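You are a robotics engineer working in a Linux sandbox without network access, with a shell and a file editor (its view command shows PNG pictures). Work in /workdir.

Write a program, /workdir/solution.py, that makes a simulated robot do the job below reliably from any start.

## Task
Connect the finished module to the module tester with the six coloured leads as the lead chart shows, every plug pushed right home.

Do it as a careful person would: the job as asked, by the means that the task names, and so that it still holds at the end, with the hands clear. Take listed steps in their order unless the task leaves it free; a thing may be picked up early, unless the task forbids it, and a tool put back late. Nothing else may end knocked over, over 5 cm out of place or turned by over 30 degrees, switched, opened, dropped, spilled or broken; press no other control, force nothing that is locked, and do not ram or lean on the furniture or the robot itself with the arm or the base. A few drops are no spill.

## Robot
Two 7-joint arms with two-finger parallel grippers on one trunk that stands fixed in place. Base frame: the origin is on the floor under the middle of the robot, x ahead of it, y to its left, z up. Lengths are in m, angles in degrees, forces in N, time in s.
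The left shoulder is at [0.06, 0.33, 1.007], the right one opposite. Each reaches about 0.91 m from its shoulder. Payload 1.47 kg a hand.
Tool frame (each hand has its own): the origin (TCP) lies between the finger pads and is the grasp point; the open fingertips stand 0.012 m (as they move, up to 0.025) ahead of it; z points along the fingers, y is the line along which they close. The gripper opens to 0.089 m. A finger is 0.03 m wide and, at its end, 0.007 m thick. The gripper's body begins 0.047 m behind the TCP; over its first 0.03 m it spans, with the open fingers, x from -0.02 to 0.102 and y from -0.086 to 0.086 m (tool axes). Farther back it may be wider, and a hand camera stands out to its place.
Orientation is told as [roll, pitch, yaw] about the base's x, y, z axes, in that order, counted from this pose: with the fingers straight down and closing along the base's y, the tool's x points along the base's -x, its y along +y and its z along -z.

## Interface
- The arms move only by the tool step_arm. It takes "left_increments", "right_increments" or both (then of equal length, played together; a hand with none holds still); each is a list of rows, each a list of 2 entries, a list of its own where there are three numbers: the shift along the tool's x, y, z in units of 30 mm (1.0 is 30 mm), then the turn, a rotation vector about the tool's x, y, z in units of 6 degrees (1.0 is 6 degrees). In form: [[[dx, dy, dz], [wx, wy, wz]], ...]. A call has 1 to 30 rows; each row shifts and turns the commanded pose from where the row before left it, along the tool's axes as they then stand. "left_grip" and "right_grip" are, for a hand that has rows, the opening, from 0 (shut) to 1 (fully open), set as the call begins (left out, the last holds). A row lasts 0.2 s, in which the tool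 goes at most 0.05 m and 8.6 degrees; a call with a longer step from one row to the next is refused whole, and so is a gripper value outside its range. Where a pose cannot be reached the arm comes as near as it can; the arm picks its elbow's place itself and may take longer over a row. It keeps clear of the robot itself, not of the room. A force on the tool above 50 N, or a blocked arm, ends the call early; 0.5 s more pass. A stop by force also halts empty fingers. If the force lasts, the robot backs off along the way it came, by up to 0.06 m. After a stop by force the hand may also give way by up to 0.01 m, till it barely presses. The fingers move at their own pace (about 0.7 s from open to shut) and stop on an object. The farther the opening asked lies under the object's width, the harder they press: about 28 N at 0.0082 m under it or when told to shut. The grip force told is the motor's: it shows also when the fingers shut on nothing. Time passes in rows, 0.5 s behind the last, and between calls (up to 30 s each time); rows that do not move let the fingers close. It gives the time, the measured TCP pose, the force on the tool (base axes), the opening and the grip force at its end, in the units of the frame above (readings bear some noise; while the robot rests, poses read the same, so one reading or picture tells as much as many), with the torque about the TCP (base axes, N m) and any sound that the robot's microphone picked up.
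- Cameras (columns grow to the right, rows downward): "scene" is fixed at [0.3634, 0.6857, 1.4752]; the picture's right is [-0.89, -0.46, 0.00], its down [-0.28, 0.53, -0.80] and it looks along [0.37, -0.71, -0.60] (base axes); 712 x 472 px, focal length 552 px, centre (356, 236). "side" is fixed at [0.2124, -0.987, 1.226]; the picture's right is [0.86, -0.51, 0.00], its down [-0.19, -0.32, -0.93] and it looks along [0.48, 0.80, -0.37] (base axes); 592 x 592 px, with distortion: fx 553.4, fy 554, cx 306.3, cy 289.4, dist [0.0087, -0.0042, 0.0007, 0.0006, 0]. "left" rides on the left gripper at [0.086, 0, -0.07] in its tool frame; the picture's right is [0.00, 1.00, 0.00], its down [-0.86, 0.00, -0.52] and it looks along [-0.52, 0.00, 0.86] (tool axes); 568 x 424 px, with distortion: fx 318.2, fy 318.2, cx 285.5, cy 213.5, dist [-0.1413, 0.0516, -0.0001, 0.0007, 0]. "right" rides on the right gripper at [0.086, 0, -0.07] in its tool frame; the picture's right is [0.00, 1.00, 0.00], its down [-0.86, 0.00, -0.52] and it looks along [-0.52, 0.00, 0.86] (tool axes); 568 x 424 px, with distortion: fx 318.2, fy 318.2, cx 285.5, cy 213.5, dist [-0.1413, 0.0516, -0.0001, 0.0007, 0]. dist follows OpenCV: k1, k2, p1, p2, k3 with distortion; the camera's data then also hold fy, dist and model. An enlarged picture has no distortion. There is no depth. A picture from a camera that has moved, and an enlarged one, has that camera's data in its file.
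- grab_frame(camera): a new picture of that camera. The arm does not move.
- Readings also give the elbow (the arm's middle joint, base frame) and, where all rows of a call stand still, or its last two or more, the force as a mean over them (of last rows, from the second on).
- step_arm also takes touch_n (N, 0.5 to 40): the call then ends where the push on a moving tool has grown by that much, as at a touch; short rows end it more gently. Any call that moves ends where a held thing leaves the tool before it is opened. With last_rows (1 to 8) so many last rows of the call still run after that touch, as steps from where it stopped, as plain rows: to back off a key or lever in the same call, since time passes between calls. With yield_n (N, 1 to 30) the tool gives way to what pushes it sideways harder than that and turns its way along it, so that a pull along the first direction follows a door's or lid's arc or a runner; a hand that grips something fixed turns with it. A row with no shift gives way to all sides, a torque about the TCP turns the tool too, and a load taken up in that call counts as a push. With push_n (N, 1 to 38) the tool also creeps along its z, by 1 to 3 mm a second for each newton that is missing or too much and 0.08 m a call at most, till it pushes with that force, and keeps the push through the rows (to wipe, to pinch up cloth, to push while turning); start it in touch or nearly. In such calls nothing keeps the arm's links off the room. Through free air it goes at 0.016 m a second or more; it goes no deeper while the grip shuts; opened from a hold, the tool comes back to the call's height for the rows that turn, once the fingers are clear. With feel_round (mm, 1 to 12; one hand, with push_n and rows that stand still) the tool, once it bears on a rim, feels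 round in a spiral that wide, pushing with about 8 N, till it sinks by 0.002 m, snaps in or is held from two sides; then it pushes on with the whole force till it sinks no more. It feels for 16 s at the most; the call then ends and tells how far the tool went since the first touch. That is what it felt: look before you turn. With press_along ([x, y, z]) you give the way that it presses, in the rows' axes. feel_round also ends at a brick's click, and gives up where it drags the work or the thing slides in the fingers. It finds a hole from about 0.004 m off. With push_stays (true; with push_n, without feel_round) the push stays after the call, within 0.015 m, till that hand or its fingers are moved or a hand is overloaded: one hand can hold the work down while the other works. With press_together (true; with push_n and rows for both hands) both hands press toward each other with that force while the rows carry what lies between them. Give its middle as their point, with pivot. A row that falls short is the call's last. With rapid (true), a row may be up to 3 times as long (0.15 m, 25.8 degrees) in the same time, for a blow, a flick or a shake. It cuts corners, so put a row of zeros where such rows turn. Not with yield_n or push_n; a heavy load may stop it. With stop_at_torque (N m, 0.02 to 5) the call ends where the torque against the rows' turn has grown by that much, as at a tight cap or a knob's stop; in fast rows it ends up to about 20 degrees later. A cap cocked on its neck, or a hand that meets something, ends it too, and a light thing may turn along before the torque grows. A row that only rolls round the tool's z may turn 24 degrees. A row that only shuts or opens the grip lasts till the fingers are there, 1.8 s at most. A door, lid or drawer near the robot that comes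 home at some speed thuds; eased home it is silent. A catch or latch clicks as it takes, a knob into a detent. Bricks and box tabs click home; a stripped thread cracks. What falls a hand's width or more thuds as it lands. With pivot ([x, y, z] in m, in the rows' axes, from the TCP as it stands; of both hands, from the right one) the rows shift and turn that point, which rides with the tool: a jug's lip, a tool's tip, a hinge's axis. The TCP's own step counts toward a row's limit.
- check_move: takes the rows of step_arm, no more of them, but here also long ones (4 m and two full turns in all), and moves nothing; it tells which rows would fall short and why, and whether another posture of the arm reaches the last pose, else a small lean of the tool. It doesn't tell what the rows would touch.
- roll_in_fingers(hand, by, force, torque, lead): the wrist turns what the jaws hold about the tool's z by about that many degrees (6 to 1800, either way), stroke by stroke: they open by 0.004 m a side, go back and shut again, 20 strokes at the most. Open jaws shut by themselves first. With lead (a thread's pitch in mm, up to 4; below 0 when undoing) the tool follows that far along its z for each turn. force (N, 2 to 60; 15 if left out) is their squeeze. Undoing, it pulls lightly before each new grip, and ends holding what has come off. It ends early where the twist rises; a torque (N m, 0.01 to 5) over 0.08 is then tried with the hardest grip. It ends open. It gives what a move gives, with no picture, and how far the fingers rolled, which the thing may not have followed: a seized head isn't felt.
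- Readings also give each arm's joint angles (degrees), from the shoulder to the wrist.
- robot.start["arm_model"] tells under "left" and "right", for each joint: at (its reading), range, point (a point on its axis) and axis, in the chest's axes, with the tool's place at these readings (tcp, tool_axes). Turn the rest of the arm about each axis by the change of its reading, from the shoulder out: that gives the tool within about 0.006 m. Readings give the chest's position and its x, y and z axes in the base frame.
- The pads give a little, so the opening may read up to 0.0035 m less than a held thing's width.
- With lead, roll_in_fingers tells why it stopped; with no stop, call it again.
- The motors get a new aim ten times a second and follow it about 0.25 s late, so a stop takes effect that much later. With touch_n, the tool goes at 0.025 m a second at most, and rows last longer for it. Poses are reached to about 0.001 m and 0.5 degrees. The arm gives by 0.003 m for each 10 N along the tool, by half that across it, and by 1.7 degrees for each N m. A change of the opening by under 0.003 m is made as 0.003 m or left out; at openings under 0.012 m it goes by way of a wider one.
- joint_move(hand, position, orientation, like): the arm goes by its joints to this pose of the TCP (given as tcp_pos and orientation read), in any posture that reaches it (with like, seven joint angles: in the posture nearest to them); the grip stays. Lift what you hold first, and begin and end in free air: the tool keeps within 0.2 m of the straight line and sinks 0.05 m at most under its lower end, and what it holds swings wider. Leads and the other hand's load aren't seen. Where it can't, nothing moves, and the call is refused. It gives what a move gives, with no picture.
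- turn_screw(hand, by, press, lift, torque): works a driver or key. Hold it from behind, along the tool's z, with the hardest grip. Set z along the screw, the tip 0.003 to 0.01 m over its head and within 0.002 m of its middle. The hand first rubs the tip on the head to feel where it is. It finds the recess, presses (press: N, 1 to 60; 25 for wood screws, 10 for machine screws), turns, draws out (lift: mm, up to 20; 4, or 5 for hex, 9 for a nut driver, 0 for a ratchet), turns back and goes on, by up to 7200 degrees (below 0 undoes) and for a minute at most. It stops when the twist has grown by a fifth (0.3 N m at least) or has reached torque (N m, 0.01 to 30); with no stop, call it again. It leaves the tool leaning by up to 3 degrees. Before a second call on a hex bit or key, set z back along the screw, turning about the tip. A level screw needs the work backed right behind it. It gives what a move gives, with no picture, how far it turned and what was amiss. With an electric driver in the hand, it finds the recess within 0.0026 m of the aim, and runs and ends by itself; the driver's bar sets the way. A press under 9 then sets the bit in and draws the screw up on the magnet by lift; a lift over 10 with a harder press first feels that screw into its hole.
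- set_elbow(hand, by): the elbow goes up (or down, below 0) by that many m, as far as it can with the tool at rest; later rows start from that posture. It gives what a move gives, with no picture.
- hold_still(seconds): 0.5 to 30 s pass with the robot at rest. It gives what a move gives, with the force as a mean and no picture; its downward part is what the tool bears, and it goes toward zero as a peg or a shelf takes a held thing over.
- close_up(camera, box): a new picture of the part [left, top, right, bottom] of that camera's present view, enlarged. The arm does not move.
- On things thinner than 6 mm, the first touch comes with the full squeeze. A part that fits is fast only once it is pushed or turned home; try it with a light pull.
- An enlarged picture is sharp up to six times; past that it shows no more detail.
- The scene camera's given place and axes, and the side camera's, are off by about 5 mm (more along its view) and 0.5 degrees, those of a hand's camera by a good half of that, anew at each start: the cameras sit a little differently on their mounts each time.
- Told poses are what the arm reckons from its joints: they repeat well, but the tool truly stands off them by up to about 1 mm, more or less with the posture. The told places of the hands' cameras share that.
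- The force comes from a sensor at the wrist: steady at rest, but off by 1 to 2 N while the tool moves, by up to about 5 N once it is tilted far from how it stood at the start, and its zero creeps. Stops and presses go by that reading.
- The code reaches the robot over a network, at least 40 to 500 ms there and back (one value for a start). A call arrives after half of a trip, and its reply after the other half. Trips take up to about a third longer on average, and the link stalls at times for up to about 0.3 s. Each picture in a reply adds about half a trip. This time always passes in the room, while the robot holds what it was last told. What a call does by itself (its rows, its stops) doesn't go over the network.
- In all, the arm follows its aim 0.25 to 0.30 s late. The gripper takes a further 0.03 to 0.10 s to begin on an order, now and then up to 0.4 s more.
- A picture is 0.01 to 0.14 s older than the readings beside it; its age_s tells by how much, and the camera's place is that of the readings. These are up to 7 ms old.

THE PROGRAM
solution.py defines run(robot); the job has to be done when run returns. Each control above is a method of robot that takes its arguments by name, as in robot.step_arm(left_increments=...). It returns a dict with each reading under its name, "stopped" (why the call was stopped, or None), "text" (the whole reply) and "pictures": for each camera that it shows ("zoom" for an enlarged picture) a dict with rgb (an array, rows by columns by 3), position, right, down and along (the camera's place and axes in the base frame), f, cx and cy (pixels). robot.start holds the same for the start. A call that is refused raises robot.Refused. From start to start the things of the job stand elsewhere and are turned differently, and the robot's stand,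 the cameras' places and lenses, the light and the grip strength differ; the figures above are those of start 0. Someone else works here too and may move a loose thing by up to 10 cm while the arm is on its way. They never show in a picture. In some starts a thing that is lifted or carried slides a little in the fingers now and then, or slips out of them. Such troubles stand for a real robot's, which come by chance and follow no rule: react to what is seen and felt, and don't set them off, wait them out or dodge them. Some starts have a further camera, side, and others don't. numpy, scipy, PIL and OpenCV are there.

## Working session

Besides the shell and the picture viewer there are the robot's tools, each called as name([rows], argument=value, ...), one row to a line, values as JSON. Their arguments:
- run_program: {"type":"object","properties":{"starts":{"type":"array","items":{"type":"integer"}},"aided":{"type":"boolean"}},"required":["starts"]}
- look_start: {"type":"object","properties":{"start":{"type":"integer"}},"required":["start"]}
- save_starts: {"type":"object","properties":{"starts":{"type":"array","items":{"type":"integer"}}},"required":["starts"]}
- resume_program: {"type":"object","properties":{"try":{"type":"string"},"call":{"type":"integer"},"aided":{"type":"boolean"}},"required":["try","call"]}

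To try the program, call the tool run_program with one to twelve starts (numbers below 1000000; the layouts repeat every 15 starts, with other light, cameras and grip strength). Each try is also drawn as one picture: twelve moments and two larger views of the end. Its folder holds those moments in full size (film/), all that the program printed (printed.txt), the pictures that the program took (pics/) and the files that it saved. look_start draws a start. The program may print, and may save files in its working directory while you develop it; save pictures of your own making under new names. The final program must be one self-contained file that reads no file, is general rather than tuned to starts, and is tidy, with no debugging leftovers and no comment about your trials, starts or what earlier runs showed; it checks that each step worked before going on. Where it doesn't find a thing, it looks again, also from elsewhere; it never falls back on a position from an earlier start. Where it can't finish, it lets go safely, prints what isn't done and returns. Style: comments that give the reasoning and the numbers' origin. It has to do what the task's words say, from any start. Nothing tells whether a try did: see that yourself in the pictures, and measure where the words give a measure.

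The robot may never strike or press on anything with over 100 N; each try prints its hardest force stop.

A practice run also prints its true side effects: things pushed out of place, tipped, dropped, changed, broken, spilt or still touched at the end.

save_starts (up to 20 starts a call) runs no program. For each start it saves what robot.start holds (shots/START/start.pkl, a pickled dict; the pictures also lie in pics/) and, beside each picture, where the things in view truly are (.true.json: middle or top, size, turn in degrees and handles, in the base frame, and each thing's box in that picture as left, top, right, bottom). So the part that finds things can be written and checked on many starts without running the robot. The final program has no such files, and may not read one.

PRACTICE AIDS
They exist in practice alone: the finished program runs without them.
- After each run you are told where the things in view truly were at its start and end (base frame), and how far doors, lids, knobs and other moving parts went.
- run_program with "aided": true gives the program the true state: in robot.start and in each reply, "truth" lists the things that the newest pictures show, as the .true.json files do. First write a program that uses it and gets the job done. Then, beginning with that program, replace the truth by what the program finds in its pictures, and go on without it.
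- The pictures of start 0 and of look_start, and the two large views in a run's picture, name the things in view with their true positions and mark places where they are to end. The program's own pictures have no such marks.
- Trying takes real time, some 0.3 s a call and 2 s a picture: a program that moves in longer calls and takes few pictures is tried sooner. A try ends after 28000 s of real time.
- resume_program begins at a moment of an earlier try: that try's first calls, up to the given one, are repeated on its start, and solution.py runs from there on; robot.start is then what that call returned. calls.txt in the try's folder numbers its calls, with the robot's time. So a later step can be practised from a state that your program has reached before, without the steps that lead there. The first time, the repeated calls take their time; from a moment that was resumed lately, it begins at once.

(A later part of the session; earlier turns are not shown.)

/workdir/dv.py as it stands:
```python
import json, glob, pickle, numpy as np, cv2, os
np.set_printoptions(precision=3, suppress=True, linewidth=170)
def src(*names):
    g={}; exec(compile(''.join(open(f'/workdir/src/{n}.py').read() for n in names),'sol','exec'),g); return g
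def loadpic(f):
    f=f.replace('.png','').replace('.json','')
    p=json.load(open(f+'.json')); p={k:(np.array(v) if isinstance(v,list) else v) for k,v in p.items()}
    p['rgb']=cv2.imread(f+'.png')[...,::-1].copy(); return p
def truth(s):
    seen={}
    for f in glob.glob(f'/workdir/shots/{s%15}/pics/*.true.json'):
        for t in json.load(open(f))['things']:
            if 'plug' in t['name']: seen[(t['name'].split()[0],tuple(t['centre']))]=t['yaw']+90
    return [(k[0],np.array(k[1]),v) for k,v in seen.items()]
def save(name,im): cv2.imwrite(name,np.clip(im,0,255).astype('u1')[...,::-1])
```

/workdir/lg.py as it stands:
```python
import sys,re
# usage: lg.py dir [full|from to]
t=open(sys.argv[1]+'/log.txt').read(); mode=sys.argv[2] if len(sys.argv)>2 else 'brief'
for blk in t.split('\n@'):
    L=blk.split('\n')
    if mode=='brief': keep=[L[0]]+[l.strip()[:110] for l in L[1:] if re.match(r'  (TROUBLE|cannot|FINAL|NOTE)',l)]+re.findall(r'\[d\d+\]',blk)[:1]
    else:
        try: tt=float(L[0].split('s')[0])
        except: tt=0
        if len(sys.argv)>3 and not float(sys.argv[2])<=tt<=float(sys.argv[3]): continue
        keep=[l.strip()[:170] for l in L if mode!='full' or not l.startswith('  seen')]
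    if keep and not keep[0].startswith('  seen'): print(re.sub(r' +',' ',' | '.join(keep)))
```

```bash
cd /workdir && python lg.py runs/015_start6 | cut -c1-220 | head -120
```

```text
98s black [-0.13 0.077] 59 -> (array([-0.053, 0.189]), 19, 114) left body back -10 0 | TROUBLE the black plug needs another grip | [d1]
123s black [-0.081 0.049] -111 -> (array([-0.053, 0.189]), 17, 114) left cone back -10 0 | [d2]
182s white [-0.142 -0.07 ] 85 -> module left rear fwd 4 0 | [d3]
271s black [-0.04 0.104] -32 -> (array([-0.053, 0.189]), 15, 116) left body back -20 0 | [d9]
320s white [-0.063 -0.07 ] -15 -> tester right rear fwd 4 0 | [d10]
411s black [-0.151 0.077] -107 -> tester right rear fwd 4 7 | TROUBLE the black plug is not right home in the tester | [d16]
539s black [-0.127 0.079] 88 -> module left rear fwd 4 0 | [d23]
607s green [ 0.114 -0.299] 1 -> (array([-0.071, 0.077]), 24, 38) right body back -20 -20 | [d28]
683s green [ 0. -0.277] -52 -> (array([-0.084, -0.217]), -24, 95) right pin back -10 -20 | [d29]
737s green [-0.085 -0.218] -32 -> tester right rear fwd 4 0 | [d30]
823s green [-0.073 0.066] 51 -> module left rear fwd 4 0 | [d36]
912s yellow [0.047 0.324] 0 -> (array([-0.035, 0.084]), -24, 31) left body back -20 0 | [d42]
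974s yellow [-0.01 0.378] -25 -> (array([-0.068, 0.287]), 24, 72) left body back 0 0 | [d43]
1025s yellow [-0.061 0.29 ] 23 -> module left rear fwd 4 0 | [d44]
1118s yellow [-0.046 0.082] 10 -> tester left rear fwd 16 0 | [d50]
1223s blue [0.154 0.36 ] 37 -> (array([-0.036, 0.07 ]), -24, 12) left cone back -10 12 | TROUBLE the blue plug was not gripped cleanly | [d56]
1260s blue [0.154 0.359] 38 -> (array([-0.036, 0.07 ]), -24, 12) left cone fwd 10 -16 | TROUBLE the blue plug was not gripped cleanly | [d57]
1284s blue [0.151 0.363] 37 -> (array([-0.036, 0.07 ]), -24, 12) left cone back -10 12 | TROUBLE the blue plug was not gripped cleanly | [d58]
1319s blue [0.15 0.361] 36 -> (array([-0.036, 0.07 ]), -24, 12) left cone fwd 10 -12 | TROUBLE the blue plug was not gripped cleanly | [d59]
1342s blue [0.148 0.365] 35 -> (array([-0.046, 0.07 ]), -24, 4) left body back -30 0 | [d60]
1413s blue [0.031 0.358] 84 -> (array([-0.053, 0.35 ]), 24, 33) left body back 0 0 | NOTE heard thud 1461.0 | [d61]
1472s blue [-0.016 0.27 ] 48 -> (array([-0.068, 0.308]), 24, 35) left body back -10 16 | [d62]
1523s blue [-0.069 0.307] 62 -> module left rear fwd 4 0 | [d63]
1610s blue [-0.047 0.084] 17 -> tester left rear fwd 4 0 | TROUBLE the blue plug sits badly in the fingers | [d69]
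1656s blue [-0.08 -0.075] -24 -> tester right rear fwd 4 0 | TROUBLE the blue plug was not gripped cleanly | [d71]
1676s blue [-0.082 -0.074] -23 -> (array([-0.074, 0.014]), -24, 11) right body back -10 0 | TROUBLE the blue plug did not get there (stopped in row 2 (right hand): the force on the tool changed by as mu | [d72]
1720s blue [-0.077 -0.076] -25 -> (array([-0.074, -0.112]), -24, 12) right cone back -10 0 | TROUBLE the blue plug was not gripped cleanly | [d73]
1752s blue [-0.08 -0.076] -23 -> (array([-0.074, -0.112]), -24, 11) right body fwd 10 0 | TROUBLE the blue plug was not gripped cleanly | [d74]
1774s blue [-0.08 -0.074] -24 -> (array([-0.074, -0.112]), -24, 11) right cone fwd 0 0 | TROUBLE the blue plug was not gripped cleanly | [d75]
1795s blue [-0.079 -0.073] -24 -> (array([-0.064, -0.112]), -24, 9) right cone back -10 0 | TROUBLE the blue plug was not gripped cleanly | [d76]
1828s blue [-0.078 -0.072] -22 -> (array([-0.084, -0.105]), -24, 4) right body back -10 -7 | TROUBLE the right arm did not get there (out of reach) | NOTE go_to [ 0.557 -0.046 0.957 -33.17 2.501 -1.598] [ 0.534 -0.061 0.
1866s blue [-0.085 -0.067] -26 -> (array([-0.099, -0.112]), -24, 0) left body fwd 0 7 | TROUBLE the blue plug needs another grip | [d78]
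1887s blue [-0.075 -0.079] -39 -> (array([-0.099, -0.112]), -24, 0) right cone fwd 0 0 | TROUBLE the blue plug was not gripped cleanly | TROUBLE no plug of the blue lead can be taken | [d79]
1913s blue [-0.07 -0.083] -42 -> (array([-0.099, -0.112]), -24, 0) right cone back -10 0 | TROUBLE the blue plug is not where it was seen | TROUBLE a plug of the blue lead was not found | [d80]
2017s red [ 0.208 -0.41 ] -34 -> (array([-0.099, -0.126]), 24, 4) right body back -50 -7 | [d81]
2080s red [ 0.006 -0.417] -53 -> tester right rear fwd 4 0 | TROUBLE the red plug did not get there (stopped in row 3 (right hand): the force on the tool changed by as muc | [d82]
2126s red [-0.097 -0.231] 2 -> tester right rear fwd 4 0 | TROUBLE the red plug did not get there (stopped in row 3 (right hand): the force on the tool changed by as muc | [d84]
2158s red [-0.098 -0.26 ] -3 -> (array([-0.099, -0.294]), -19, 34) right body back -10 0 | [d85]
2201s red [-0.1 -0.294] -20 -> tester right rear fwd 4 0 | TROUBLE the red plug did not get there (stopped in row 3 (right hand): the force on the tool changed by as muc | [d86]
2237s red [-0.097 -0.248] -2 -> tester right rear fwd 4 0 | TROUBLE the red plug did not get there (stopped in row 3 (right hand): the force on the tool changed by as muc | [d88]
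2274s red [-0.097 -0.224] 2 -> (array([-0.099, -0.259]), -14, 33) right body back -10 0 | [d90]
2319s red [-0.084 -0.26 ] -11 -> tester right rear fwd 4 0 | TROUBLE the red plug did not get there (stopped in row 3 (right hand): the force on the tool changed by as muc | [d91]
2353s red [-0.097 -0.238] -1 -> tester right rear fwd 4 0 | TROUBLE the red plug did not get there (stopped in row 3 (right hand): the force on the tool changed by as muc | [d93]
2390s red [-0.083 -0.274] -7 -> (array([-0.099, -0.252]), -14, 37) right body back -10 0 | [d95]
2435s red [-0.098 -0.252] -13 -> tester right rear fwd 4 0 | TROUBLE the red plug did not get there (stopped in row 3 (right hand): the force on the tool changed by as muc | [d96]
2470s red [-0.096 -0.24 ] -3 -> tester right rear fwd 4 0 | TROUBLE the red plug did not get there (stopped in row 3 (right hand): the force on the tool changed by as muc | [d98]
2505s red [-0.097 -0.24 ] -1 -> (array([-0.084, -0.273]), -17, 30) right body back -10 0 | [d100]
2553s red [-0.084 -0.272] -16 -> tester right rear fwd 4 0 | TROUBLE the red plug did not get there (stopped in row 3 (right hand): the force on the tool changed by as muc | [d101]
2587s red [-0.097 -0.239] -2 -> tester right rear fwd 4 0 | TROUBLE the red plug did not get there (stopped in row 3 (right hand): the force on the tool changed by as muc | [d103]
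2624s red [-0.083 -0.277] -9 -> (array([-0.099, -0.252]), -14, 31) right body back -10 0 | [d105]
2669s red [-0.099 -0.251] -12 -> tester right rear fwd 4 0 | TROUBLE the red plug did not get there (stopped in row 3 (right hand): the force on the tool changed by as muc | [d106]
2702s red [-0.098 -0.232] 0 -> tester right rear fwd 4 0 | TROUBLE the red plug did not get there (stopped in row 3 (right hand): the force on the tool changed by as muc | [d108]
2738s red [-0.082 -0.266] -6 -> (array([-0.099, -0.238]), -12, 32) right body back -10 0 | [d110]
2784s red [-0.099 -0.239] -11 -> tester right rear fwd 4 0 | TROUBLE the red plug did not get there (stopped in row 3 (right hand): the force on the tool changed by as muc | [d111]
2818s red [-0.098 -0.224] 2 -> tester right rear fwd 4 0 | TROUBLE the red plug did not get there (stopped in row 3 (right hand): the force on the tool changed by as muc | [d113]
2854s red [-0.097 -0.26 ] -4 -> (array([-0.099, -0.294]), -20, 33) right body back -10 0 | [d115]
0s inspect | TROUBLE the yellow plug is not in the tester | TROUBLE the green plug is not in the tester | TROUBLE the black plug is not in the tester | TROUBLE the white plug is not in the tester | [d116]
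2941s white [-0.045 -0.067] 12 -> (array([-0.064, -0.042]), -11, 7) left body fwd -10 -29 | NOTE go_to [ 0.66 0.008 0.856 11.405 -9.961 -6.304] [ 0.659 0.012 0.847 11.684 -9.881 -5. ] [15.7, 57.4 | TROUBLE the left arm d
2972s white [-0.045 -0.067] 12 -> (array([-0.064, -0.007]), -7, 8) left body fwd -10 -29 | TROUBLE the left arm did not get there (out of reach) | NOTE go_to [ 0.534 0.065 0.96 -29.407 4.101 1.297] [ 0.534 0.056 0.979 -3
3019s white [-0.058 -0.095] -160 -> (array([-0.099, -0.238]), -24, 28) right body fwd -10 0 | TROUBLE the right arm did not get there (out of reach) | NOTE go_to [ 0.547 -0.052 0.964 16.867 5.102 -1.494] [ 0.535 -0.04 0.
3053s white [-0.058 -0.095] -160 -> (array([-0.099, -0.224]), -24, 30) left body back -10 -16 | TROUBLE the white plug is not where it was seen | NOTE go_to [ 0.582 0.019 0.977 -30.773 7.9 0.198] [ 0.576 0.016 0.979 -31.
3083s white [-0.178 -0.088] -151 -> tester right rear fwd 4 0 | TROUBLE the white plug is not where it was seen | [d126]
3112s white [-0.069 0.021] -125 -> (array([-0.064, -0.035]), -10, 9) left cone back -10 -16 | TROUBLE the white plug is not where it was seen | [d127]
3131s white [-0.114 -0.096] 14 -> tester right rear fwd 4 0 | TROUBLE the white plug is not where it was seen | [d128]
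3147s white [-0.047 -0.068] 11 -> (array([-0.099, -0.224]), -24, 30) right body fwd 0 -12 | NOTE go_to [ 0.661 -0.018 0.855 11.375 1.231 12.897] [ 0.659 -0.019 0.845 11.468 0.908 11.999] [0.9, 50.3, | TROUBLE the right a
3190s black [ 0.005 -0.288] -25 -> (array([-0.064, -0.035]), -24, 14) right body back 0 -26 | TROUBLE the black plug is not where it was seen | [d129]
3217s black [ 0.029 -0.272] 11 -> (array([-0.064, -0.035]), -24, 15) right cone back -10 -26 | TROUBLE the black plug is not where it was seen | [d130]
3251s black [-0.038 -0.131] 86 -> (array([-0.064, -0.035]), -24, 15) left body fwd 0 -29 | TROUBLE the black plug is not where it was seen | [d131]
3279s black [-0.029 -0.185] -78 -> (array([-0.064, -0.028]), -24, 13) right cone fwd 10 29 | TROUBLE the black plug is not where it was seen | NOTE go_to [ 0.599 -0.138 0.976 13.839 8.001 0.99 ] [ 0.598 -0.141 0.979 19.3
3320s black [-0.07 -0.123] -187 -> (array([-0.064, -0.028]), -24, 13) left body back -10 -12 | TROUBLE the black plug is not where it was seen | NOTE go_to [ 0.566 -0.019 0.985 -34.885 8.4 0.099] [ 0.566 -0.008 0.979 -33
3369s black [ 0.023 -0.306] -165 -> (array([-0.099, -0.049]), -24, 12) right body fwd 0 -12 | NOTE go_to [ 0.722 -0.224 0.855 -165.01 -0.5 1.1 ] [ 0.724 -0.233 0.844 -165.349 -0.2 | TROUBLE the right arm did not get ther
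3400s black [ 0.023 -0.306] -165 -> (array([-0.099, -0.049]), -24, 9) right pin fwd 0 0 | TROUBLE the black plug is not where it was seen | [d134]
3426s black [ 0.046 -0.305] -9 -> (array([-0.099, -0.042]), -24, 19) right pin back -10 -12 | TROUBLE the black plug is not where it was seen | NOTE go_to [ 0.652 -0.243 0.966 -32.559 3.803 -2.395] [ 0.669 -0.246 0.979 7
3462s black [ 0.074 -0.284] 20 -> (array([-0.099, -0.042]), -24, 15) right cone back -10 -16 | NOTE go_to [ 0.741 -0.231 0.86 -160.091 -10.708 -2.162] [ 0.741 -0.23 0.846 -159.887 -10.8 | TROUBLE the right arm did not ge
3496s black [ 0.074 -0.284] 20 -> (array([-0.099, -0.028]), -24, 14) right cone fwd 10 16 | NOTE go_to [ 0.745 -0.234 0.847 21.429 11.04 17.885] [ 0.747 -0.249 0.826 20.316 10.836 15.998] [-34.4, 73. | TROUBLE the right 
3532s black [ 0.074 -0.284] 20 -> (array([-0.099, -0.042]), -24, 15) right body back -20 -23 | NOTE go_to [ 0.782 -0.229 0.858 -159.677 -20.559 -8.905] [ 0.781 -0.229 0.849 -159.788 -20.8 | TROUBLE the right arm did not 
3566s black [ 0.074 -0.284] 20 -> (array([-0.099, -0.042]), -24, 15) right body fwd 20 23 | TROUBLE the right arm did not get there (out of reach) | NOTE go_to [ 0.536 -0.137 0.945 20.256 6.809 -2.88 ] [ 0.529 -0.141 0.9
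3589s black [ 0.074 -0.284] 20 -> (array([-0.099, -0.042]), -24, 17) right cone back -10 -16 | NOTE go_to [ 0.74 -0.226 0.857 -159.571 -11.312 -2.648] [ 0.741 -0.23 0.846 -159.887 -10.8 | TROUBLE the right arm did not ge
3622s black [ 0.074 -0.284] 20 -> (array([-0.099, -0.035]), -24, 14) right cone fwd 10 16 | NOTE go_to [ 0.745 -0.235 0.847 21.39 11.564 17.854] [ 0.747 -0.249 0.826 20.316 10.836 15.998] [-35.5, 75. | TROUBLE the right 
3659s red [-0.104 -0.151] 7 -> (array([-0.099, -0.245]), 7, 32) right body back -10 0 | TROUBLE the red plug was not gripped cleanly | [d136]
3687s red [-0.105 -0.152] 6 -> (array([-0.099, -0.238]), 8, 28) right body fwd 0 0 | TROUBLE the red plug was not gripped cleanly | [d137]
3704s red [-0.105 -0.151] 6 -> (array([-0.099, -0.245]), 7, 32) right cone back 0 0 | TROUBLE no plug of the green lead can be taken | [d138]
3778s green [-0.051 -0.217] -86 -> (array([-0.099, -0.105]), -24, 5) right body back -10 -23 | TROUBLE the green plug is not where it was seen | NOTE go_to [ 0.576 -0.171 0.979 12.304 7.901 -0.693] [ 0.575 -0.171 0.979 1
3826s green [-0.052 -0.161] 75 -> (array([-0.099, -0.154]), -24, 15) left body fwd 0 -23 | TROUBLE the green plug is not where it was seen | TROUBLE no plug of the green lead can be taken | [d140]
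3888s yellow [-0.015 -0.26 ] -183 -> (array([-0.099, -0.154]), -24, 19) right pin fwd 0 -29 | TROUBLE the yellow plug is not where it was seen | [d141]
3916s yellow [-0.032 -0.245] -80 -> (array([-0.099, -0.189]), -24, 17) right cone back -10 -26 | TROUBLE the yellow plug is not where it was seen | NOTE go_to [ 0.614 -0.16 0.944 -174.352 -5.043 -17.835] [ 0.592 -0.195 0
3961s yellow [-0.008 -0.272] 178 -> (array([-0.099, -0.154]), -24, 19) right pin fwd 0 -26 | TROUBLE the yellow plug is not where it was seen | TROUBLE no plug of the yellow lead can be taken | [d143]
4015s yellow [-0.007 -0.272] 176 -> (array([-0.099, -0.154]), -24, 19) right pin fwd 0 -26 | TROUBLE the yellow plug is not where it was seen | [d144]
4050s yellow [-0.006 -0.272] 178 -> (array([-0.099, -0.154]), -24, 19) right pin fwd 0 -26 | TROUBLE the yellow plug is not where it was seen | TROUBLE no plug of the yellow lead can be taken | [d145]
4157s blue [-0.064 -0.095] -69 -> tester right rear fwd 10 7 | TROUBLE the right arm did not get there (stopped in row 2 (right hand): the force on the tool passed its limit | [d146]
4169s blue [-0.065 -0.096] -74 -> tester right rear fwd 10 7 | TROUBLE the blue plug is not where it was seen | TROUBLE a plug of the blue lead was not found | TROUBLE a plug of the blue lead was not found | [d147]
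4352s red [-0.096 -0.242] -3 -> (array([-0.099, -0.189]), 14, 14) right body back -10 0 | [d148]
4393s red [-0.102 -0.292] -16 -> tester right rear fwd 4 0 | TROUBLE the red plug did not get there (stopped in row 3 (right hand): the force on the tool changed by as muc | [d149]
4430s red [-0.097 -0.237] 3 -> tester right rear fwd 4 0 | TROUBLE the red plug did not get there (stopped in row 3 (right hand): the force on the tool changed by as muc | [d151]
4468s red [-0.084 -0.273] -4 -> (array([-0.099, -0.252]), -9, 40) right body back -10 0 | [d153]
4513s red [-0.098 -0.253] -7 -> tester right rear fwd 4 0 | TROUBLE the red plug did not get there (stopped in row 3 (right hand): the force on the tool changed by as muc | [d154]
4549s red [-0.098 -0.238] 2 -> tester right rear fwd 4 0 | TROUBLE the red plug did not get there (stopped in row 3 (right hand): the force on the tool changed by as muc | [d156]
4587s red [-0.082 -0.272] -5 -> (array([-0.099, -0.245]), -8, 33) right body back -10 0 | [d158]
4633s red [-0.098 -0.244] -3 -> tester right rear fwd 4 0 | TROUBLE the red plug did not get there (stopped in row 3 (right hand): the force on the tool changed by as muc | [d159]
4664s red [-0.083 -0.233] 12 -> tester right rear fwd 4 0 | TROUBLE the red plug did not get there (stopped in row 3 (right hand): the force on the tool changed by as muc | [d161]
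4702s red [-0.097 -0.236] 0 -> (array([-0.099, -0.266]), -11, 30) right body back -10 0 | [d163]
4746s red [-0.099 -0.267] -10 -> tester right rear fwd 4 0 | TROUBLE the red plug did not get there (stopped in row 3 (right hand): the force on the tool changed by as muc | [d164]
4781s red [-0.096 -0.238] 1 -> tester right rear fwd 4 0 | TROUBLE the red plug did not get there (stopped in row 3 (right hand): the force on the tool changed by as muc | [d166]
4820s red [-0.097 -0.237] 2 -> (array([-0.084, -0.273]), -12, 33) right body back -10 0 | [d168]
4867s red [-0.084 -0.273] -12 -> tester right rear fwd 4 0 | TROUBLE the red plug did not get there (stopped in row 3 (right hand): the force on the tool changed by as muc | [d169]
4903s red [-0.098 -0.238] 0 -> tester right rear fwd 4 0 | TROUBLE the red plug did not get there (stopped in row 3 (right hand): the force on the tool changed by as muc | [d171]
4941s red [-0.097 -0.237] 0 -> (array([-0.084, -0.273]), -12, 32) right body back -10 0 | [d173]
4989s red [-0.082 -0.274] -10 -> tester right rear fwd 4 0 | TROUBLE the red plug did not get there (stopped in row 3 (right hand): the force on the tool changed by as muc | [d174]
5025s red [-0.096 -0.238] 0 -> tester right rear fwd 4 0 | TROUBLE the red plug did not get there (stopped in row 3 (right hand): the force on the tool changed by as muc | [d176]
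5064s red [-0.083 -0.273] -4 -> (array([-0.099, -0.252]), -9, 41) right body back -10 0 | [d178]
5109s red [-0.099 -0.252] -7 -> tester right rear fwd 4 0 | TROUBLE the red plug did not get there (stopped in row 3 (right hand): the force on the tool changed by as muc | [d179]
5145s red [-0.097 -0.231] 2 -> tester right rear fwd 4 0 | TROUBLE the red plug did not get there (stopped in row 3 (right hand): the force on the tool changed by as muc | [d181]
5185s red [-0.097 -0.238] 1 -> (array([-0.084, -0.273]), -12, 33) right body back -10 0 | [d183]
0s inspect | TROUBLE no plug of the white lead can be taken | TROUBLE no plug of the white lead can be taken | [d184]
5265s black [ 0.074 -0.282] 20 -> (array([-0.099, -0.028]), -24, 19) right body back -50 -20 | TROUBLE the right arm did not get there (out of reach) | NOTE go_to [ 0.548 -0.157 0.966 -9.61 -3.106 -3.495] [ 0.529 -0.14 0
5295s black [ 0.074 -0.282] 20 -> (array([-0.099, -0.028]), -24, 15) right cone back -10 -16 | NOTE go_to [ 0.74 -0.223 0.857 -159.575 -11.212 -2.649] [ 0.741 -0.229 0.846 -160.151 -10.7 | TROUBLE the right arm did not g
5335s black [ 0.074 -0.282] 20 -> (array([-0.099, -0.028]), -24, 15) right cone fwd 10 16 | NOTE go_to [ 0.745 -0.233 0.848 21.158 11.459 17.86 ] [ 0.747 -0.247 0.826 20.026 10.731 15.999] [145.2, -74 | TROUBLE the right
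5370s black [ 0.074 -0.282] 20 -> (array([-0.099, -0.028]), -24, 15) right cone back -10 -16 | NOTE go_to [ 0.741 -0.223 0.858 -159.846 -11.014 -2.847] [ 0.741 -0.229 0.846 -160.151 -10.7 | TROUBLE the right arm did not 
5410s black [ 0.074 -0.282] 20 -> (array([-0.099, -0.028]), -24, 19) right cone fwd 10 16 | NOTE go_to [ 0.744 -0.233 0.848 20.929 11.04 17.885] [ 0.747 -0.247 0.826 20.026 10.731 15.999] [145.1, -74 | TROUBLE the right 
5446s black [ 0.074 -0.282] 20 -> (array([-0.099, -0.042]), -24, 8) right body back -50 -20 | TROUBLE the right arm did not get there (out of reach) | TROUBLE no plug of the black lead can be taken | NOTE go_to [ 0.649 -
```

View /workdir/runs/015_start6/film.png

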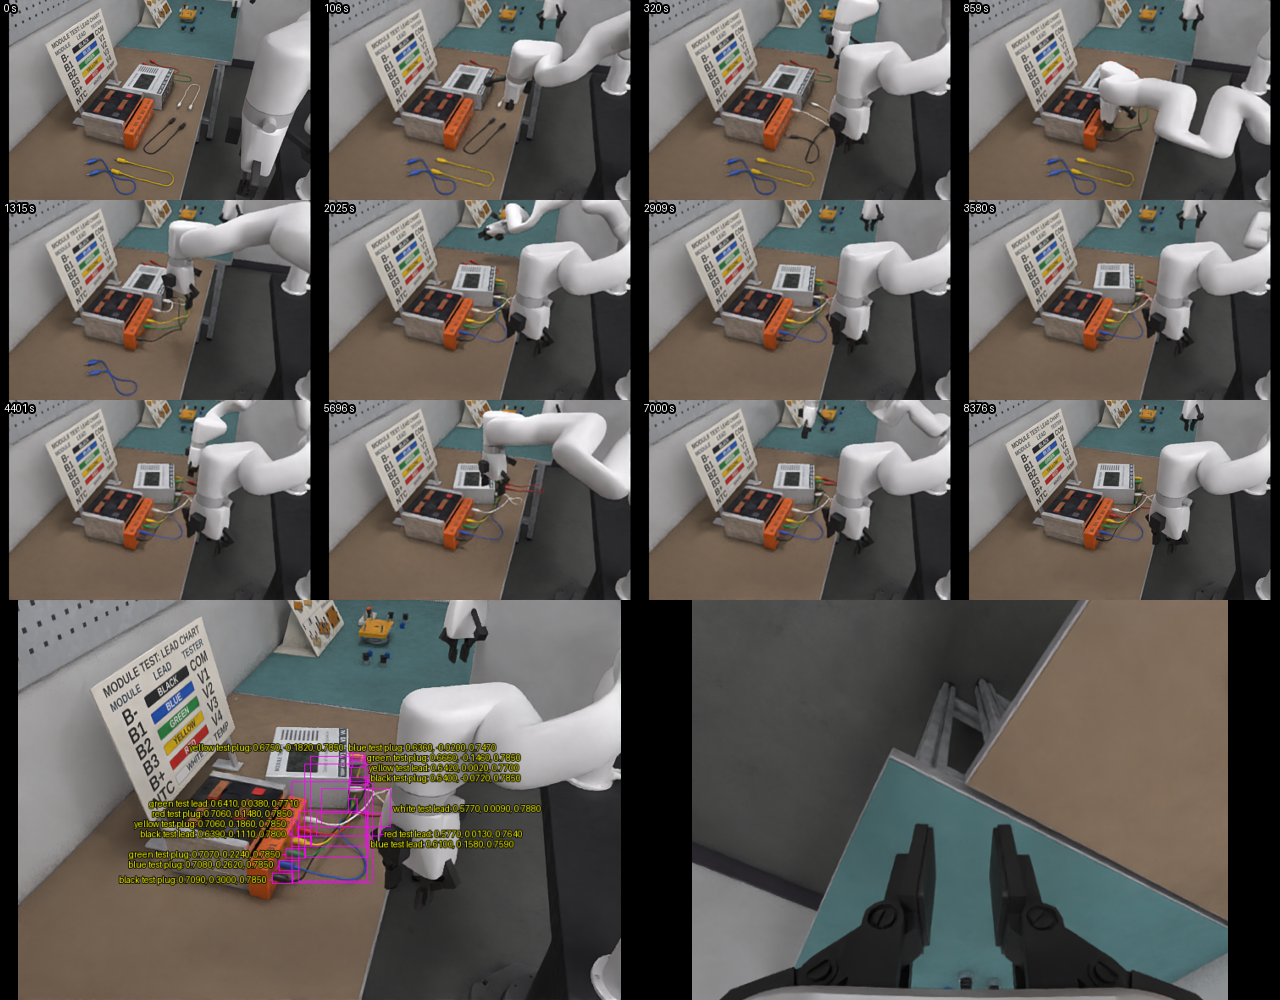

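```bash
cd /workdir && python lg.py runs/015_start6 full 2>/dev/null | awk '/^@411s/,/^@539s/' | cut -c1-220; echo ......;  python lg.py runs/015_start6 1600 2130 | cut -c1-260
```

```text
......
1610s blue [-0.047 0.084] 17 -> tester left rear fwd 4 0 | hover 2 q 0.88 moved [-5.189 2.44 7.87 ] -5 rise -25.8 z 15.5 TRUE [ 0.1 -0.2 -0.2] 0 tilt 64 vs -26 | [d69] | took: short 0.1 0.0152 | in hand [-4.511 1.476 0.004] rise -3.1 yaw -0.4 q 0.63 0.0152 TRU
1656s blue [-0.08 -0.075] -24 -> tester right rear fwd 4 0 | hover 2 q 0.86 moved [-2.996 -0.275 0.236] 1 rise -1.4 z 7.7 TRUE [-0.8 0.2 1.3] -1 tilt 90 vs -1 | [d71] | missed: short 16.6 0.0205 | TROUBLE the blue plug was not gripped cleanly
1676s blue [-0.082 -0.074] -23 -> (array([-0.074, 0.014]), -24, 11) right body back -10 0 | hover 2 q 0.76 moved [0.386 7.037 1.107] -1 rise 2.1 z 8.8 TRUE [-0.7 2.1 0.1] 1 tilt 90 vs 2 | [d72] | took: short 0.3 0.0149 | let go at [ 0.603 -0.035 0.747] -4 | la
1720s blue [-0.077 -0.076] -25 -> (array([-0.074, -0.112]), -24, 12) right cone back -10 0 | hover 2 q 0.81 moved [-2.881 -1.679 1.347] 2 rise -6.3 z 8.8 TRUE [-0.6 1.3 1.5] -1 tilt 84 vs -6 | [d73] | missed: short 13.4 0.0121 | TROUBLE the blue plug was not g
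1752s blue [-0.08 -0.076] -23 -> (array([-0.074, -0.112]), -24, 11) right body fwd 10 0 | hover 2 q 0.82 moved [-0.423 1.993 1.119] 0 rise -5.0 z 9.9 TRUE [-0.6 0.2 0.2] 0 tilt 85 vs -5 | [d74] | missed: short 32.3 0.0205 | TROUBLE the blue plug was not grippe
1774s blue [-0.08 -0.074] -24 -> (array([-0.074, -0.112]), -24, 11) right cone fwd 0 0 | hover 2 q 0.8 moved [ 0.435 1.075 -0.568] -1 rise -5.3 z 9.3 TRUE [-1.4 0.1 0.8] -1 tilt 85 vs -5 | [d75] | missed: short 14.1 0.0124 | TROUBLE the blue plug was not gripp
1795s blue [-0.079 -0.073] -24 -> (array([-0.064, -0.112]), -24, 9) right cone back -10 0 | hover 2 q 0.76 moved [ 0.115 1.649 -0.553] 2 rise -5.1 z 8.8 TRUE [-0.5 1. 1.4] -1 tilt 85 vs -5 | [d76] | missed: short 11.8 0.0115 | TROUBLE the blue plug was not gri
1828s blue [-0.078 -0.072] -22 -> (array([-0.084, -0.105]), -24, 4) right body back -10 -7 | hover 2 q 0.56 moved [-8.116 2.065 -0.743] -4 rise -0.7 z 8.7 TRUE [9.2 1.5 0.4] 4 tilt 87 vs -1 | [d77] | TROUBLE the right arm did not get there (out of reach) | NOT
1866s blue [-0.085 -0.067] -26 -> (array([-0.099, -0.112]), -24, 0) left body fwd 0 7 | hover 2 q 0.71 moved [14.092 -6.461 -0.693] -13 rise -0.6 z 7.9 TRUE [-0.3 -0.4 0.1] 0 tilt 90 vs -1 | [d78] | TROUBLE the blue plug needs another grip
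1887s blue [-0.075 -0.079] -39 -> (array([-0.099, -0.112]), -24, 0) right cone fwd 0 0 | hover 2 q 0.67 moved [-0.122 -0.348 0.934] 0 rise -0.8 z 8.8 TRUE [-0.2 -0.1 -0.8] -1 tilt 90 vs -1 | [d79] | missed: short 7.6 0.0121 | TROUBLE the blue plug was not grip
1913s blue [-0.07 -0.083] -42 -> (array([-0.099, -0.112]), -24, 0) right cone back -10 0 | hover 2 q 0.63 moved [-5.067 -1.359 1.268] 3 rise -1.3 z 8.7 TRUE [-1.3 1.3 -0.7] 0 tilt 90 vs -1 | [d80] | TROUBLE the blue plug is not where it was seen | seen blue [ 
2017s red [ 0.208 -0.41 ] -34 -> (array([-0.099, -0.126]), 24, 4) right body back -50 -7 | hover 2 q 0.91 moved [ 0.03 -0.519 -0.168] 0 rise -0.4 z 7.3 TRUE [-2. 1.2 1.7] 0 tilt 90 vs 0 | [d81] | took: short 1.4 0.0149 | laid 46.2 True | seen red [ 0.709 -0.34
2080s red [ 0.006 -0.417] -53 -> tester right rear fwd 4 0 | hover 2 q 0.92 moved [-0.981 0.053 1.399] 0 rise -0.4 z 8.7 TRUE [-0.7 -0.5 0.2] 0 tilt 90 vs 0 | [d82] | took: short -0.1 0.0149 | in hand [-0.346 -0.369 -1.072] rise 1.5 yaw -0.0 q 0.84 0.0149 TRUE
2126s red [-0.097 -0.231] 2 -> tester right rear fwd 4 0 | hover 2 q 0.95 moved [-0.22 0.352 0.773] -1 rise 0.1 z 8.3 TRUE [-0.3 0.7 -0.3] 0 tilt 90 vs 0 | [d84] | took: short 0.5 0.0149 | let go at [ 0.603 -0.189 0.747] -4 | laid 0.5 True | TROUBLE the red pl
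```

```bash
cd /workdir && python lg.py runs/015_start4 | cut -c1-260; echo; python lg.py runs/015_start13 | cut -c1-260 | head -40
```

```text
94s black [-0.038 0.05 ] -92 -> (array([-0.079, 0.189]), 19, 99) left body back -10 -23 | [d1]
149s white [-0.115 -0.111] 96 -> module left rear fwd 4 0 | TROUBLE the white plug sits badly in the fingers | [d2]
189s white [-0.055 0.036] 5 -> module left rear fwd 4 0 | [d4]
246s white [-0.047 -0.086] -7 -> tester right rear fwd 4 0 | [d9]
320s black [-0.114 0.05 ] -87 -> tester right rear fwd 4 0 | [d14]
386s black [-0.051 0.131] 70 -> (array([-0.093, 0.182]), 24, 33) left body back -40 7 | [d19]
437s black [-0.094 0.178] 86 -> module left rear fwd 4 0 | [d20]
529s green [ 0.141 -0.319] 6 -> (array([-0.091, 0.084]), 24, 49) right body back -40 -12 | [d26]
606s green [-0.038 -0.251] -60 -> (array([-0.097, -0.196]), -24, 80) right cone back -10 -23 | TROUBLE the green plug was not gripped cleanly | [d27]
643s green [-0.039 -0.251] -60 -> (array([-0.097, -0.196]), -24, 79) right cone fwd 10 20 | TROUBLE the green plug was not gripped cleanly | [d28]
669s green [-0.038 -0.251] -60 -> (array([-0.097, -0.196]), -24, 78) right pin fwd 10 29 | TROUBLE the green plug was not gripped cleanly | [d29]
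696s green [-0.038 -0.251] -61 -> (array([-0.097, -0.196]), -24, 79) right cone back -10 -20 | TROUBLE the green plug was not gripped cleanly | [d30]
733s green [-0.039 -0.251] -48 -> (array([-0.097, -0.196]), -24, 79) right cone fwd 10 12 | TROUBLE the green plug was not gripped cleanly | [d31]
758s green [-0.038 -0.251] -52 -> (array([-0.089, -0.007]), -13, 0) right pin fwd -10 20 | TROUBLE the green plug was not gripped cleanly | TROUBLE no plug of the green lead can be taken | [d32]
812s green [-0.038 -0.25 ] -52 -> (array([-0.097, -0.196]), -24, 78) right cone fwd 10 12 | TROUBLE the green plug was not gripped cleanly | [d33]
837s green [-0.039 -0.25 ] -51 -> (array([-0.097, -0.196]), -24, 80) right cone back -10 -20 | TROUBLE the green plug was not gripped cleanly | [d34]
873s green [-0.042 -0.253] -53 -> (array([-0.097, -0.203]), -24, 75) right pin back -10 -29 | TROUBLE the green plug did not get there (stopped in row 3 (right hand): the held thing left the tool; the com | [d35]
930s green [-0.052 -0.254] -53 -> (array([-0.097, -0.203]), -24, 71) right body back -20 -23 | [d36]
983s green [-0.115 0.097] 66 -> module left rear fwd 4 0 | [d37]
1084s green [-0.141 -0.152] -57 -> tester right rear fwd 4 0 | [d43]
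1174s yellow [0.126 0.323] 0 -> (array([-0.056, 0.077]), -24, 36) left body back -20 0 | [d49]
1239s yellow [0.045 0.334] 30 -> module left rear fwd 4 0 | [d50]
1342s yellow [-0.062 0.075] 13 -> tester right rear fwd 4 0 | [d56]
1411s blue [0.04 0.386] 31 -> (array([-0.055, 0.063]), -24, 19) left cone back -10 0 | [d61]
1475s blue [-0.039 0.361] 51 -> module left rear fwd 4 0 | [d62]
1543s blue [-0.056 0.06 ] -20 -> tester right rear fwd 4 7 | [d67]
1642s red [ 0.174 -0.426] -9 -> (array([-0.089, 0.007]), 24, 13) right body back -20 0 | [d73]
1719s red [-0.043 -0.291] -48 -> (array([-0.112, -0.259]), -24, 105) right body back 10 -7 | [d74]
1769s red [-0.114 -0.263] -26 -> tester right rear fwd 4 0 | [d75]
1866s red [-0.088 0.003] 29 -> module right rear fwd 4 0 | [d81]
0s inspect | [d87]

103s black [-0.104 0.059] -60 -> (array([-0.079, 0.189]), 21, 53) right body back -10 0 | [d1]
162s white [-0.107 -0.098] 63 -> (array([-0.072, -0.028]), 13, 50) right body back -10 0 | [d2]
211s white [-0.069 -0.027] 15 -> module right rear fwd 4 0 | [d3]
309s white [-0.047 -0.119] -18 -> tester right rear fwd 4 0 | [d9]
408s black [-0.08 0.188] 5 -> module left rear fwd 4 0 | [d15]
502s black [-0.159 0.032] -67 -> tester right rear fwd 4 0 | TROUBLE the black plug was not gripped cleanly | [d21]
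521s black [-0.16 0.033] -65 -> tester right rear fwd 4 0 | [d22]
586s green [ 0.08 -0.287] 3 -> (array([-0.089, 0.084]), 24, 36) right body back -20 -26 | TROUBLE the green plug did not get there (stopped in row 1 (right hand): the held thing left the tool; the com | [d27]
626s green [ 0.079 -0.287] 4 -> (array([-0.089, 0.084]), 24, 36) right body fwd 20 26 | [d28]
694s green [-0.087 0.083] 32 -> module right rear fwd 4 0 | [d29]
786s green [-0.119 -0.144] -58 -> tester right rear fwd 4 0 | [d35]
886s yellow [0.009 0.307] 28 -> (array([-0.052, 0.077]), -24, 35) left body fwd 0 -16 | [d41]
944s yellow [-0.057 0.336] 41 -> module left rear fwd 4 0 | [d42]
1053s yellow [-0.05 0.085] -1 -> (array([-0.051, 0. ]), -16, 28) right cone back -10 0 | [d48]
1108s yellow [-0.049 0.001] -17 -> tester right rear fwd 4 7 | [d49]
1200s blue [0.198 0.397] -1 -> (array([-0.061, -0.007]), -24, 27) left body back -40 0 | [d54]
1287s blue [-0.004 0.294] 43 -> (array([-0.097, 0.287]), 24, 34) left body back 10 12 | [d55]
1342s blue [-0.097 0.286] 45 -> module left rear fwd 4 0 | [d56]
1442s blue [-0.055 -0.01 ] -48 -> tester right rear fwd 4 7 | [d62]
1517s red [ 0.105 -0.406] 19 -> (array([-0.051, 0.007]), 24, 32) right cone back -10 0 | [d67]
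1593s red [-0.021 -0.296] -49 -> (array([-0.075, -0.266]), -24, 55) right body back 10 -7 | [d68]
1649s red [-0.075 -0.265] -41 -> tester right rear fwd 4 0 | TROUBLE the red plug is not in the tester | TROUBLE a plug of the red lead was not found | TROUBLE a plug of the red lead was not found | [d69]
0s inspect | TROUBLE the yellow plug is not in the tester | TROUBLE the green plug is not in the tester | TROUBLE the blue plug is not in the tester | TROUBLE the black plug is not in the tester | TROUBLE the white plug is not in the tester | [d74]
1941s white [-0.038 -0.069] -11 -> tester right rear fwd 4 0 | TROUBLE the white plug is not where it was seen | TROUBLE a plug of the red lead was not found | TROUBLE a plug of the red lead was not found | TROUBLE a plug of the red lead was not found | TROUBL
0s inspect | [d85]
2917s white [-0.057 -0.062] 158 -> (array([-0.09 , -0.196]), -24, 21) right body fwd -10 0 | TROUBLE the white plug is not where it was seen | TROUBLE a plug of the white lead was not found | TROUBLE a plug of the red lead was not found | TROUBLE a plug of the
0s inspect | [d91]
```

```bash
cd /workdir && awk '/^@1610s/,/^@2126s/' runs/015_start6/log.txt | grep -v "^  seen" | cut -c1-200; echo; echo START13; awk '/^@1649s/,/^@1941s/' runs/015_start13/log.txt | grep -v "^  seen" | cut -c1-220 | head -40
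```

```text
@1610s blue [-0.047  0.084] 17 -> tester left rear fwd 4 0
  hover 2 q 0.88 moved [-5.189  2.44   7.87 ] -5 rise -25.8 z 15.5 TRUE [ 0.1 -0.2 -0.2] 0 tilt 64 vs -26
  [d69]
  took: short 0.1 0.0152
  in hand [-4.511  1.476  0.004] rise -3.1 yaw -0.4 q 0.63 0.0152 TRUE [ 7.6 -1.4 -3. ] -1 tilt 93 vs -21
  [d70]
  let go at [ 0.603 -0.049  0.747] 0
  laid 12.2 True
  TROUBLE the blue plug sits badly in the fingers
@1656s blue [-0.08  -0.075] -24 -> tester right rear fwd 4 0
  hover 2 q 0.86 moved [-2.996 -0.275  0.236] 1 rise -1.4 z 7.7 TRUE [-0.8  0.2  1.3] -1 tilt 90 vs -1
  [d71]
  missed: short 16.6 0.0205
  TROUBLE the blue plug was not gripped cleanly
@1676s blue [-0.082 -0.074] -23 -> (array([-0.074,  0.014]), -24, 11) right body back -10 0
  hover 2 q 0.76 moved [0.386 7.037 1.107] -1 rise 2.1 z 8.8 TRUE [-0.7  2.1  0.1] 1 tilt 90 vs 2
  [d72]
  took: short 0.3 0.0149
  let go at [ 0.603 -0.035  0.747] -4
  laid 28.4 True
  TROUBLE the blue plug did not get there (stopped in row 2 (right hand): the force on the tool changed by as much as was asked; the commanded pose now lies on the row's line, as far along as the tool
@1720s blue [-0.077 -0.076] -25 -> (array([-0.074, -0.112]), -24, 12) right cone back -10 0
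  hover 2 q 0.81 moved [-2.881 -1.679  1.347] 2 rise -6.3 z 8.8 TRUE [-0.6  1.3  1.5] -1 tilt 84 vs -6
  [d73]
  missed: short 13.4 0.0121
  TROUBLE the blue plug was not gripped cleanly
@1752s blue [-0.08  -0.076] -23 -> (array([-0.074, -0.112]), -24, 11) right body fwd 10 0
  hover 2 q 0.82 moved [-0.423  1.993  1.119] 0 rise -5.0 z 9.9 TRUE [-0.6  0.2  0.2] 0 tilt 85 vs -5
  [d74]
  missed: short 32.3 0.0205
  TROUBLE the blue plug was not gripped cleanly
@1774s blue [-0.08  -0.074] -24 -> (array([-0.074, -0.112]), -24, 11) right cone fwd 0 0
  hover 2 q 0.8 moved [ 0.435  1.075 -0.568] -1 rise -5.3 z 9.3 TRUE [-1.4  0.1  0.8] -1 tilt 85 vs -5
  [d75]
  missed: short 14.1 0.0124
  TROUBLE the blue plug was not gripped cleanly
@1795s blue [-0.079 -0.073] -24 -> (array([-0.064, -0.112]), -24, 9) right cone back -10 0
  hover 2 q 0.76 moved [ 0.115  1.649 -0.553] 2 rise -5.1 z 8.8 TRUE [-0.5  1.   1.4] -1 tilt 85 vs -5
  [d76]
  missed: short 11.8 0.0115
  TROUBLE the blue plug was not gripped cleanly
@1828s blue [-0.078 -0.072] -22 -> (array([-0.084, -0.105]), -24, 4) right body back -10 -7
  hover 2 q 0.56 moved [-8.116  2.065 -0.743] -4 rise -0.7 z 8.7 TRUE [9.2 1.5 0.4] 4 tilt 87 vs -1
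  [d77]
  TROUBLE the right arm did not get there (out of reach)
  NOTE go_to [  0.557  -0.046   0.957 -33.17    2.501  -1.598] [ 0.534 -0.061  0.979 29.561  8.     0.   ] [17.9, 21.1, 15.7, 92.0, -9.2, 68.3, -110.9] None
@1866s blue [-0.085 -0.067] -26 -> (array([-0.099, -0.112]), -24, 0) left body fwd 0 7
  hover 2 q 0.71 moved [14.092 -6.461 -0.693] -13 rise -0.6 z 7.9 TRUE [-0.3 -0.4  0.1] 0 tilt 90 vs -1
  [d78]
  TROUBLE the blue plug needs another grip
@1887s blue [-0.075 -0.079] -39 -> (array([-0.099, -0.112]), -24, 0) right cone fwd 0 0
  hover 2 q 0.67 moved [-0.122 -0.348  0.934] 0 rise -0.8 z 8.8 TRUE [-0.2 -0.1 -0.8] -1 tilt 90 vs -1
  [d79]
  missed: short 7.6 0.0121
  TROUBLE the blue plug was not gripped cleanly
  TROUBLE no plug of the blue lead can be taken
@1913s blue [-0.07  -0.083] -42 -> (array([-0.099, -0.112]), -24, 0) right cone back -10 0
  hover 2 q 0.63 moved [-5.067 -1.359  1.268] 3 rise -1.3 z 8.7 TRUE [-1.3  1.3 -0.7] 0 tilt 90 vs -1
  [d80]
  TROUBLE the blue plug is not where it was seen
  TROUBLE a plug of the blue lead was not found
@2017s red [ 0.208 -0.41 ] -34 -> (array([-0.099, -0.126]), 24, 4) right body back -50 -7
  hover 2 q 0.91 moved [ 0.03  -0.519 -0.168] 0 rise -0.4 z 7.3 TRUE [-2.   1.2  1.7] 0 tilt 90 vs 0
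  [d81]
  took: short 1.4 0.0149
  laid 46.2 True
@2080s red [ 0.006 -0.417] -53 -> tester right rear fwd 4 0
  hover 2 q 0.92 moved [-0.981  0.053  1.399] 0 rise -0.4 z 8.7 TRUE [-0.7 -0.5  0.2] 0 tilt 90 vs 0
  [d82]
  took: short -0.1 0.0149
  in hand [-0.346 -0.369 -1.072] rise 1.5 yaw -0.0 q 0.84 0.0149 TRUE [-0.3 -0.2  0.5] -1 tilt 72 vs -17
  [d83]
  let go at [ 0.603 -0.161  0.747] 0
  laid 0.4 True
  TROUBLE the red plug did not get there (stopped in row 3 (right hand): the force on the tool changed by as much as was asked; the commanded pose now lies on the row's line, as far along as the tool 
@2126s red [-0.097 -0.231] 2 -> tester right rear fwd 4 0

START13
@1649s red [-0.075 -0.265] -41 -> tester right rear fwd 4 0
  hover 2 q 0.94 moved [ 0.59   0.392 -0.16 ] 0 rise 0.5 z 7.3 TRUE [-1.  -0.7 -0. ] 0 tilt 90 vs 1
  [d69]
  took: short 1.2 0.0149
  in hand [-0.233 -0.213 -0.607] rise 0.6 yaw -0.3 q 0.89 0.0149 TRUE [-1.2 -0.5  1.3] -3 tilt 72 vs -17
  [d70]
  [d71]
  socket [[ 2.879 -1.026  0.   ]]
  press 10: short [ 1.345 -0.558 -0.429] went [0.0061, -0.0001, 0.0007] heard None  [-2.395 -0.25   0.1  ]
  [d72]
  press 13: short [ 1.145 -0.562 -0.629] heard None  [-11.079  -1.134   3.1  ]
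  press 21: short [ 0.843 -0.468 -0.929] heard None  [-19.608   0.187   1.2  ]
  press 26: short [-2.583  0.76  -0.829] heard None  [-23.974  -1.505   1.4  ]
  press 26: short [-8.439  3.337 -0.529] heard None  [-21.932  -3.463  -1.4  ]
  press 1: short [-8.031  2.946  0.371] heard None  [-0.811 -4.218 -1.   ]
  seat red gap 7.88 q 0.41 fill 0.5 TRUE [13.3 -4.9  0.9] 1 tilt 90 vs 0
  [d73]
  TROUBLE the red plug is not in the tester
  TROUBLE a plug of the red lead was not found
  TROUBLE a plug of the red lead was not found
@0s inspect
  seat white gap -1.74 q 0.66 fill 1.0 
  [d74]
  seat yellow gap -0.14 q 0.83 fill 1.0 TRUE [ 0.8 -1.1  0.3] -1 tilt 90 vs -2
  [d75]
  seat green gap -0.55 q 0.82 fill 1.0 TRUE [-0.1 -0.6 -0.6] 1 tilt 90 vs 2
  [d76]
  seat blue gap -0.43 q 0.86 fill 1.0 TRUE [ 0.6 -0.8  0.1] -1 tilt 90 vs -2
  [d77]
  seat black gap -0.71 q 0.81 fill 0.91 TRUE [-0.2 -0.3 -0.4] 1 tilt 90 vs 1
  [d78]
  seat yellow gap 15.97 q 0.41 fill 0.04 TRUE [23.6 -9.4  0.5] 2 tilt 90 vs 0
  [d79]
  TROUBLE the yellow plug is not in the tester
  seat green gap 15.05 q 0.36 fill 0.06 TRUE [21.9 -8.9  1.5] 3 tilt 90 vs -1
  [d80]
  TROUBLE the green plug is not in the tester
  seat blue gap 13.19 q 0.36 fill 0.4 TRUE [14.3 -6.1  0.3] 1 tilt 90 vs 1
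  [d81]
  TROUBLE the blue plug is not in the tester
```

```bash
cd /workdir && cat lg.py at.py top.py mont.py; grep -n "force\|stop" runs/015_start6/calls.txt | head -5; head -5 runs/015_start6/calls.txt; ls runs/015_start6 | head -20
```

```text
import sys,re
# usage: lg.py dir [full|from to]
t=open(sys.argv[1]+'/log.txt').read(); mode=sys.argv[2] if len(sys.argv)>2 else 'brief'
for blk in t.split('\n@'):
    L=blk.split('\n')
    if mode=='brief': keep=[L[0]]+[l.strip()[:110] for l in L[1:] if re.match(r'  (TROUBLE|cannot|FINAL|NOTE)',l)]+re.findall(r'\[d\d+\]',blk)[:1]
    else:
        try: tt=float(L[0].split('s')[0])
        except: tt=0
        if len(sys.argv)>3 and not float(sys.argv[2])<=tt<=float(sys.argv[3]): continue
        keep=[l.strip()[:170] for l in L if mode!='full' or not l.startswith('  seen')]
    if keep and not keep[0].startswith('  seen'): print(re.sub(r' +',' ',' | '.join(keep)))
import sys,glob,json,os
from mont import mont
# usage: at.py cols scale dir:t ... : the last whole (not enlarged) picture up to each time; dir alone lists the times
def shots(d):
    calls=[l.split() for l in open(d+'/calls.txt')]
    sh=[(float(c[1]),c[3]) for c in calls if c[3] in('grab_frame','close_up')]
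    files=sorted((f for f in glob.glob(d+'/pics/*.png') if not os.path.basename(f).startswith('000')),key=lambda f:int(os.path.basename(f).split('_')[0]))
    return [(t,f) for (t,k),f in zip(sh,files) if k=='grab_frame']
if __name__=='__main__':
    if len(sys.argv)==2: print([round(t) for t,f in shots(sys.argv[1])]); sys.exit()
    fs=[]
    for a in sys.argv[3:]:
        d,ts=a.split(':')
        for t in ts.split(','): fs.append([f for tt,f in shots('runs/'+d) if tt<=float(t)+.6][-1])
    mont(fs,'v/m.png',int(sys.argv[1]),float(sys.argv[2]))
from dv import *
from at import shots
import sys
globals().update(src('a_base','b_boxes','c_plugs','d_plan'))
L=pickle.load(open('layouts.pkl','rb'))
tiles=[]
for a in sys.argv[2:]:
    d,ts=a.split(':'); s=int(d.split('start')[1])%15
    st=Station(*[Box(k,*v) for k,v in L[s][0].items()])
    for t in ts.split(','):
        f=[f for tt,f in shots('runs/'+d) if tt<=float(t)+.6][-1]; v=View(loadpic(f),np.zeros(6))
        X,Y=np.meshgrid(st.gap[0]+np.arange(.05,-.25,-.0008),st.gap[1]+np.arange(.36,-.36,-.0008),indexing='ij')
        im=v.sample(v.project(np.stack([X,Y,X*0+.755],-1))).astype('u1').copy()
        px=lambda p:(int((st.gap[1]+.36-p[1])/.0008),int((st.gap[0]+.05-p[0])/.0008))
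        for b in st.boxes.values():
            for k in b.sockets:
                for back in (0,.05,.1,.15): cv2.circle(im,px(k-back*b.inward),2,(0,255,255),-1)
        cv2.putText(im,f'{d} {t}',(5,20),0,.6,(255,255,0),1); tiles.append(im)
c=int(sys.argv[1]); tiles+=[tiles[0]*0]*(-len(tiles)%c)
save('v/m.png',np.vstack([np.hstack(tiles[i:i+c]) for i in range(0,len(tiles),c)]))
import sys
from PIL import Image
def mont(files,out,cols=3,scale=1.0):
    ims=[Image.open(f).convert('RGB') for f in files]
    if scale!=1: ims=[i.resize((int(i.width*scale),int(i.height*scale)),Image.LANCZOS) for i in ims]
    w=max(i.width for i in ims);h=max(i.height for i in ims)
    W=Image.new('RGB',(w*min(cols,len(ims)),h*((len(ims)+cols-1)//cols)))
    for k,i in enumerate(ims): W.paste(i,((k%cols)*w,(k//cols)*h))
    W.save(out)
if __name__=='__main__':
    mont(sys.argv[4:],sys.argv[1],int(sys.argv[2]),float(sys.argv[3]))
1 6.1 s joint_move
2 12.2 s joint_move
3 15.2 s step_arm
4 15.3 s grab_frame
5 17.7 s step_arm
calls.txt
d001_hover_black.jpg
d001_hover_black.pkl
d002_hover_black.jpg
d002_hover_black.pkl
d003_hover_white.jpg
d003_hover_white.pkl
d004_hand_white.jpg
d004_hand_white.pkl
d005_socket_white.jpg
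d005_socket_white.pkl
d006_felt_white.jpg
d007_seat_white.jpg
d007_seat_white.pkl
d008_seat_white.jpg
d008_seat_white.pkl
d009_hover_black.jpg
d009_hover_black.pkl
d010_hover_white.jpg
d010_hover_white.pkl
```

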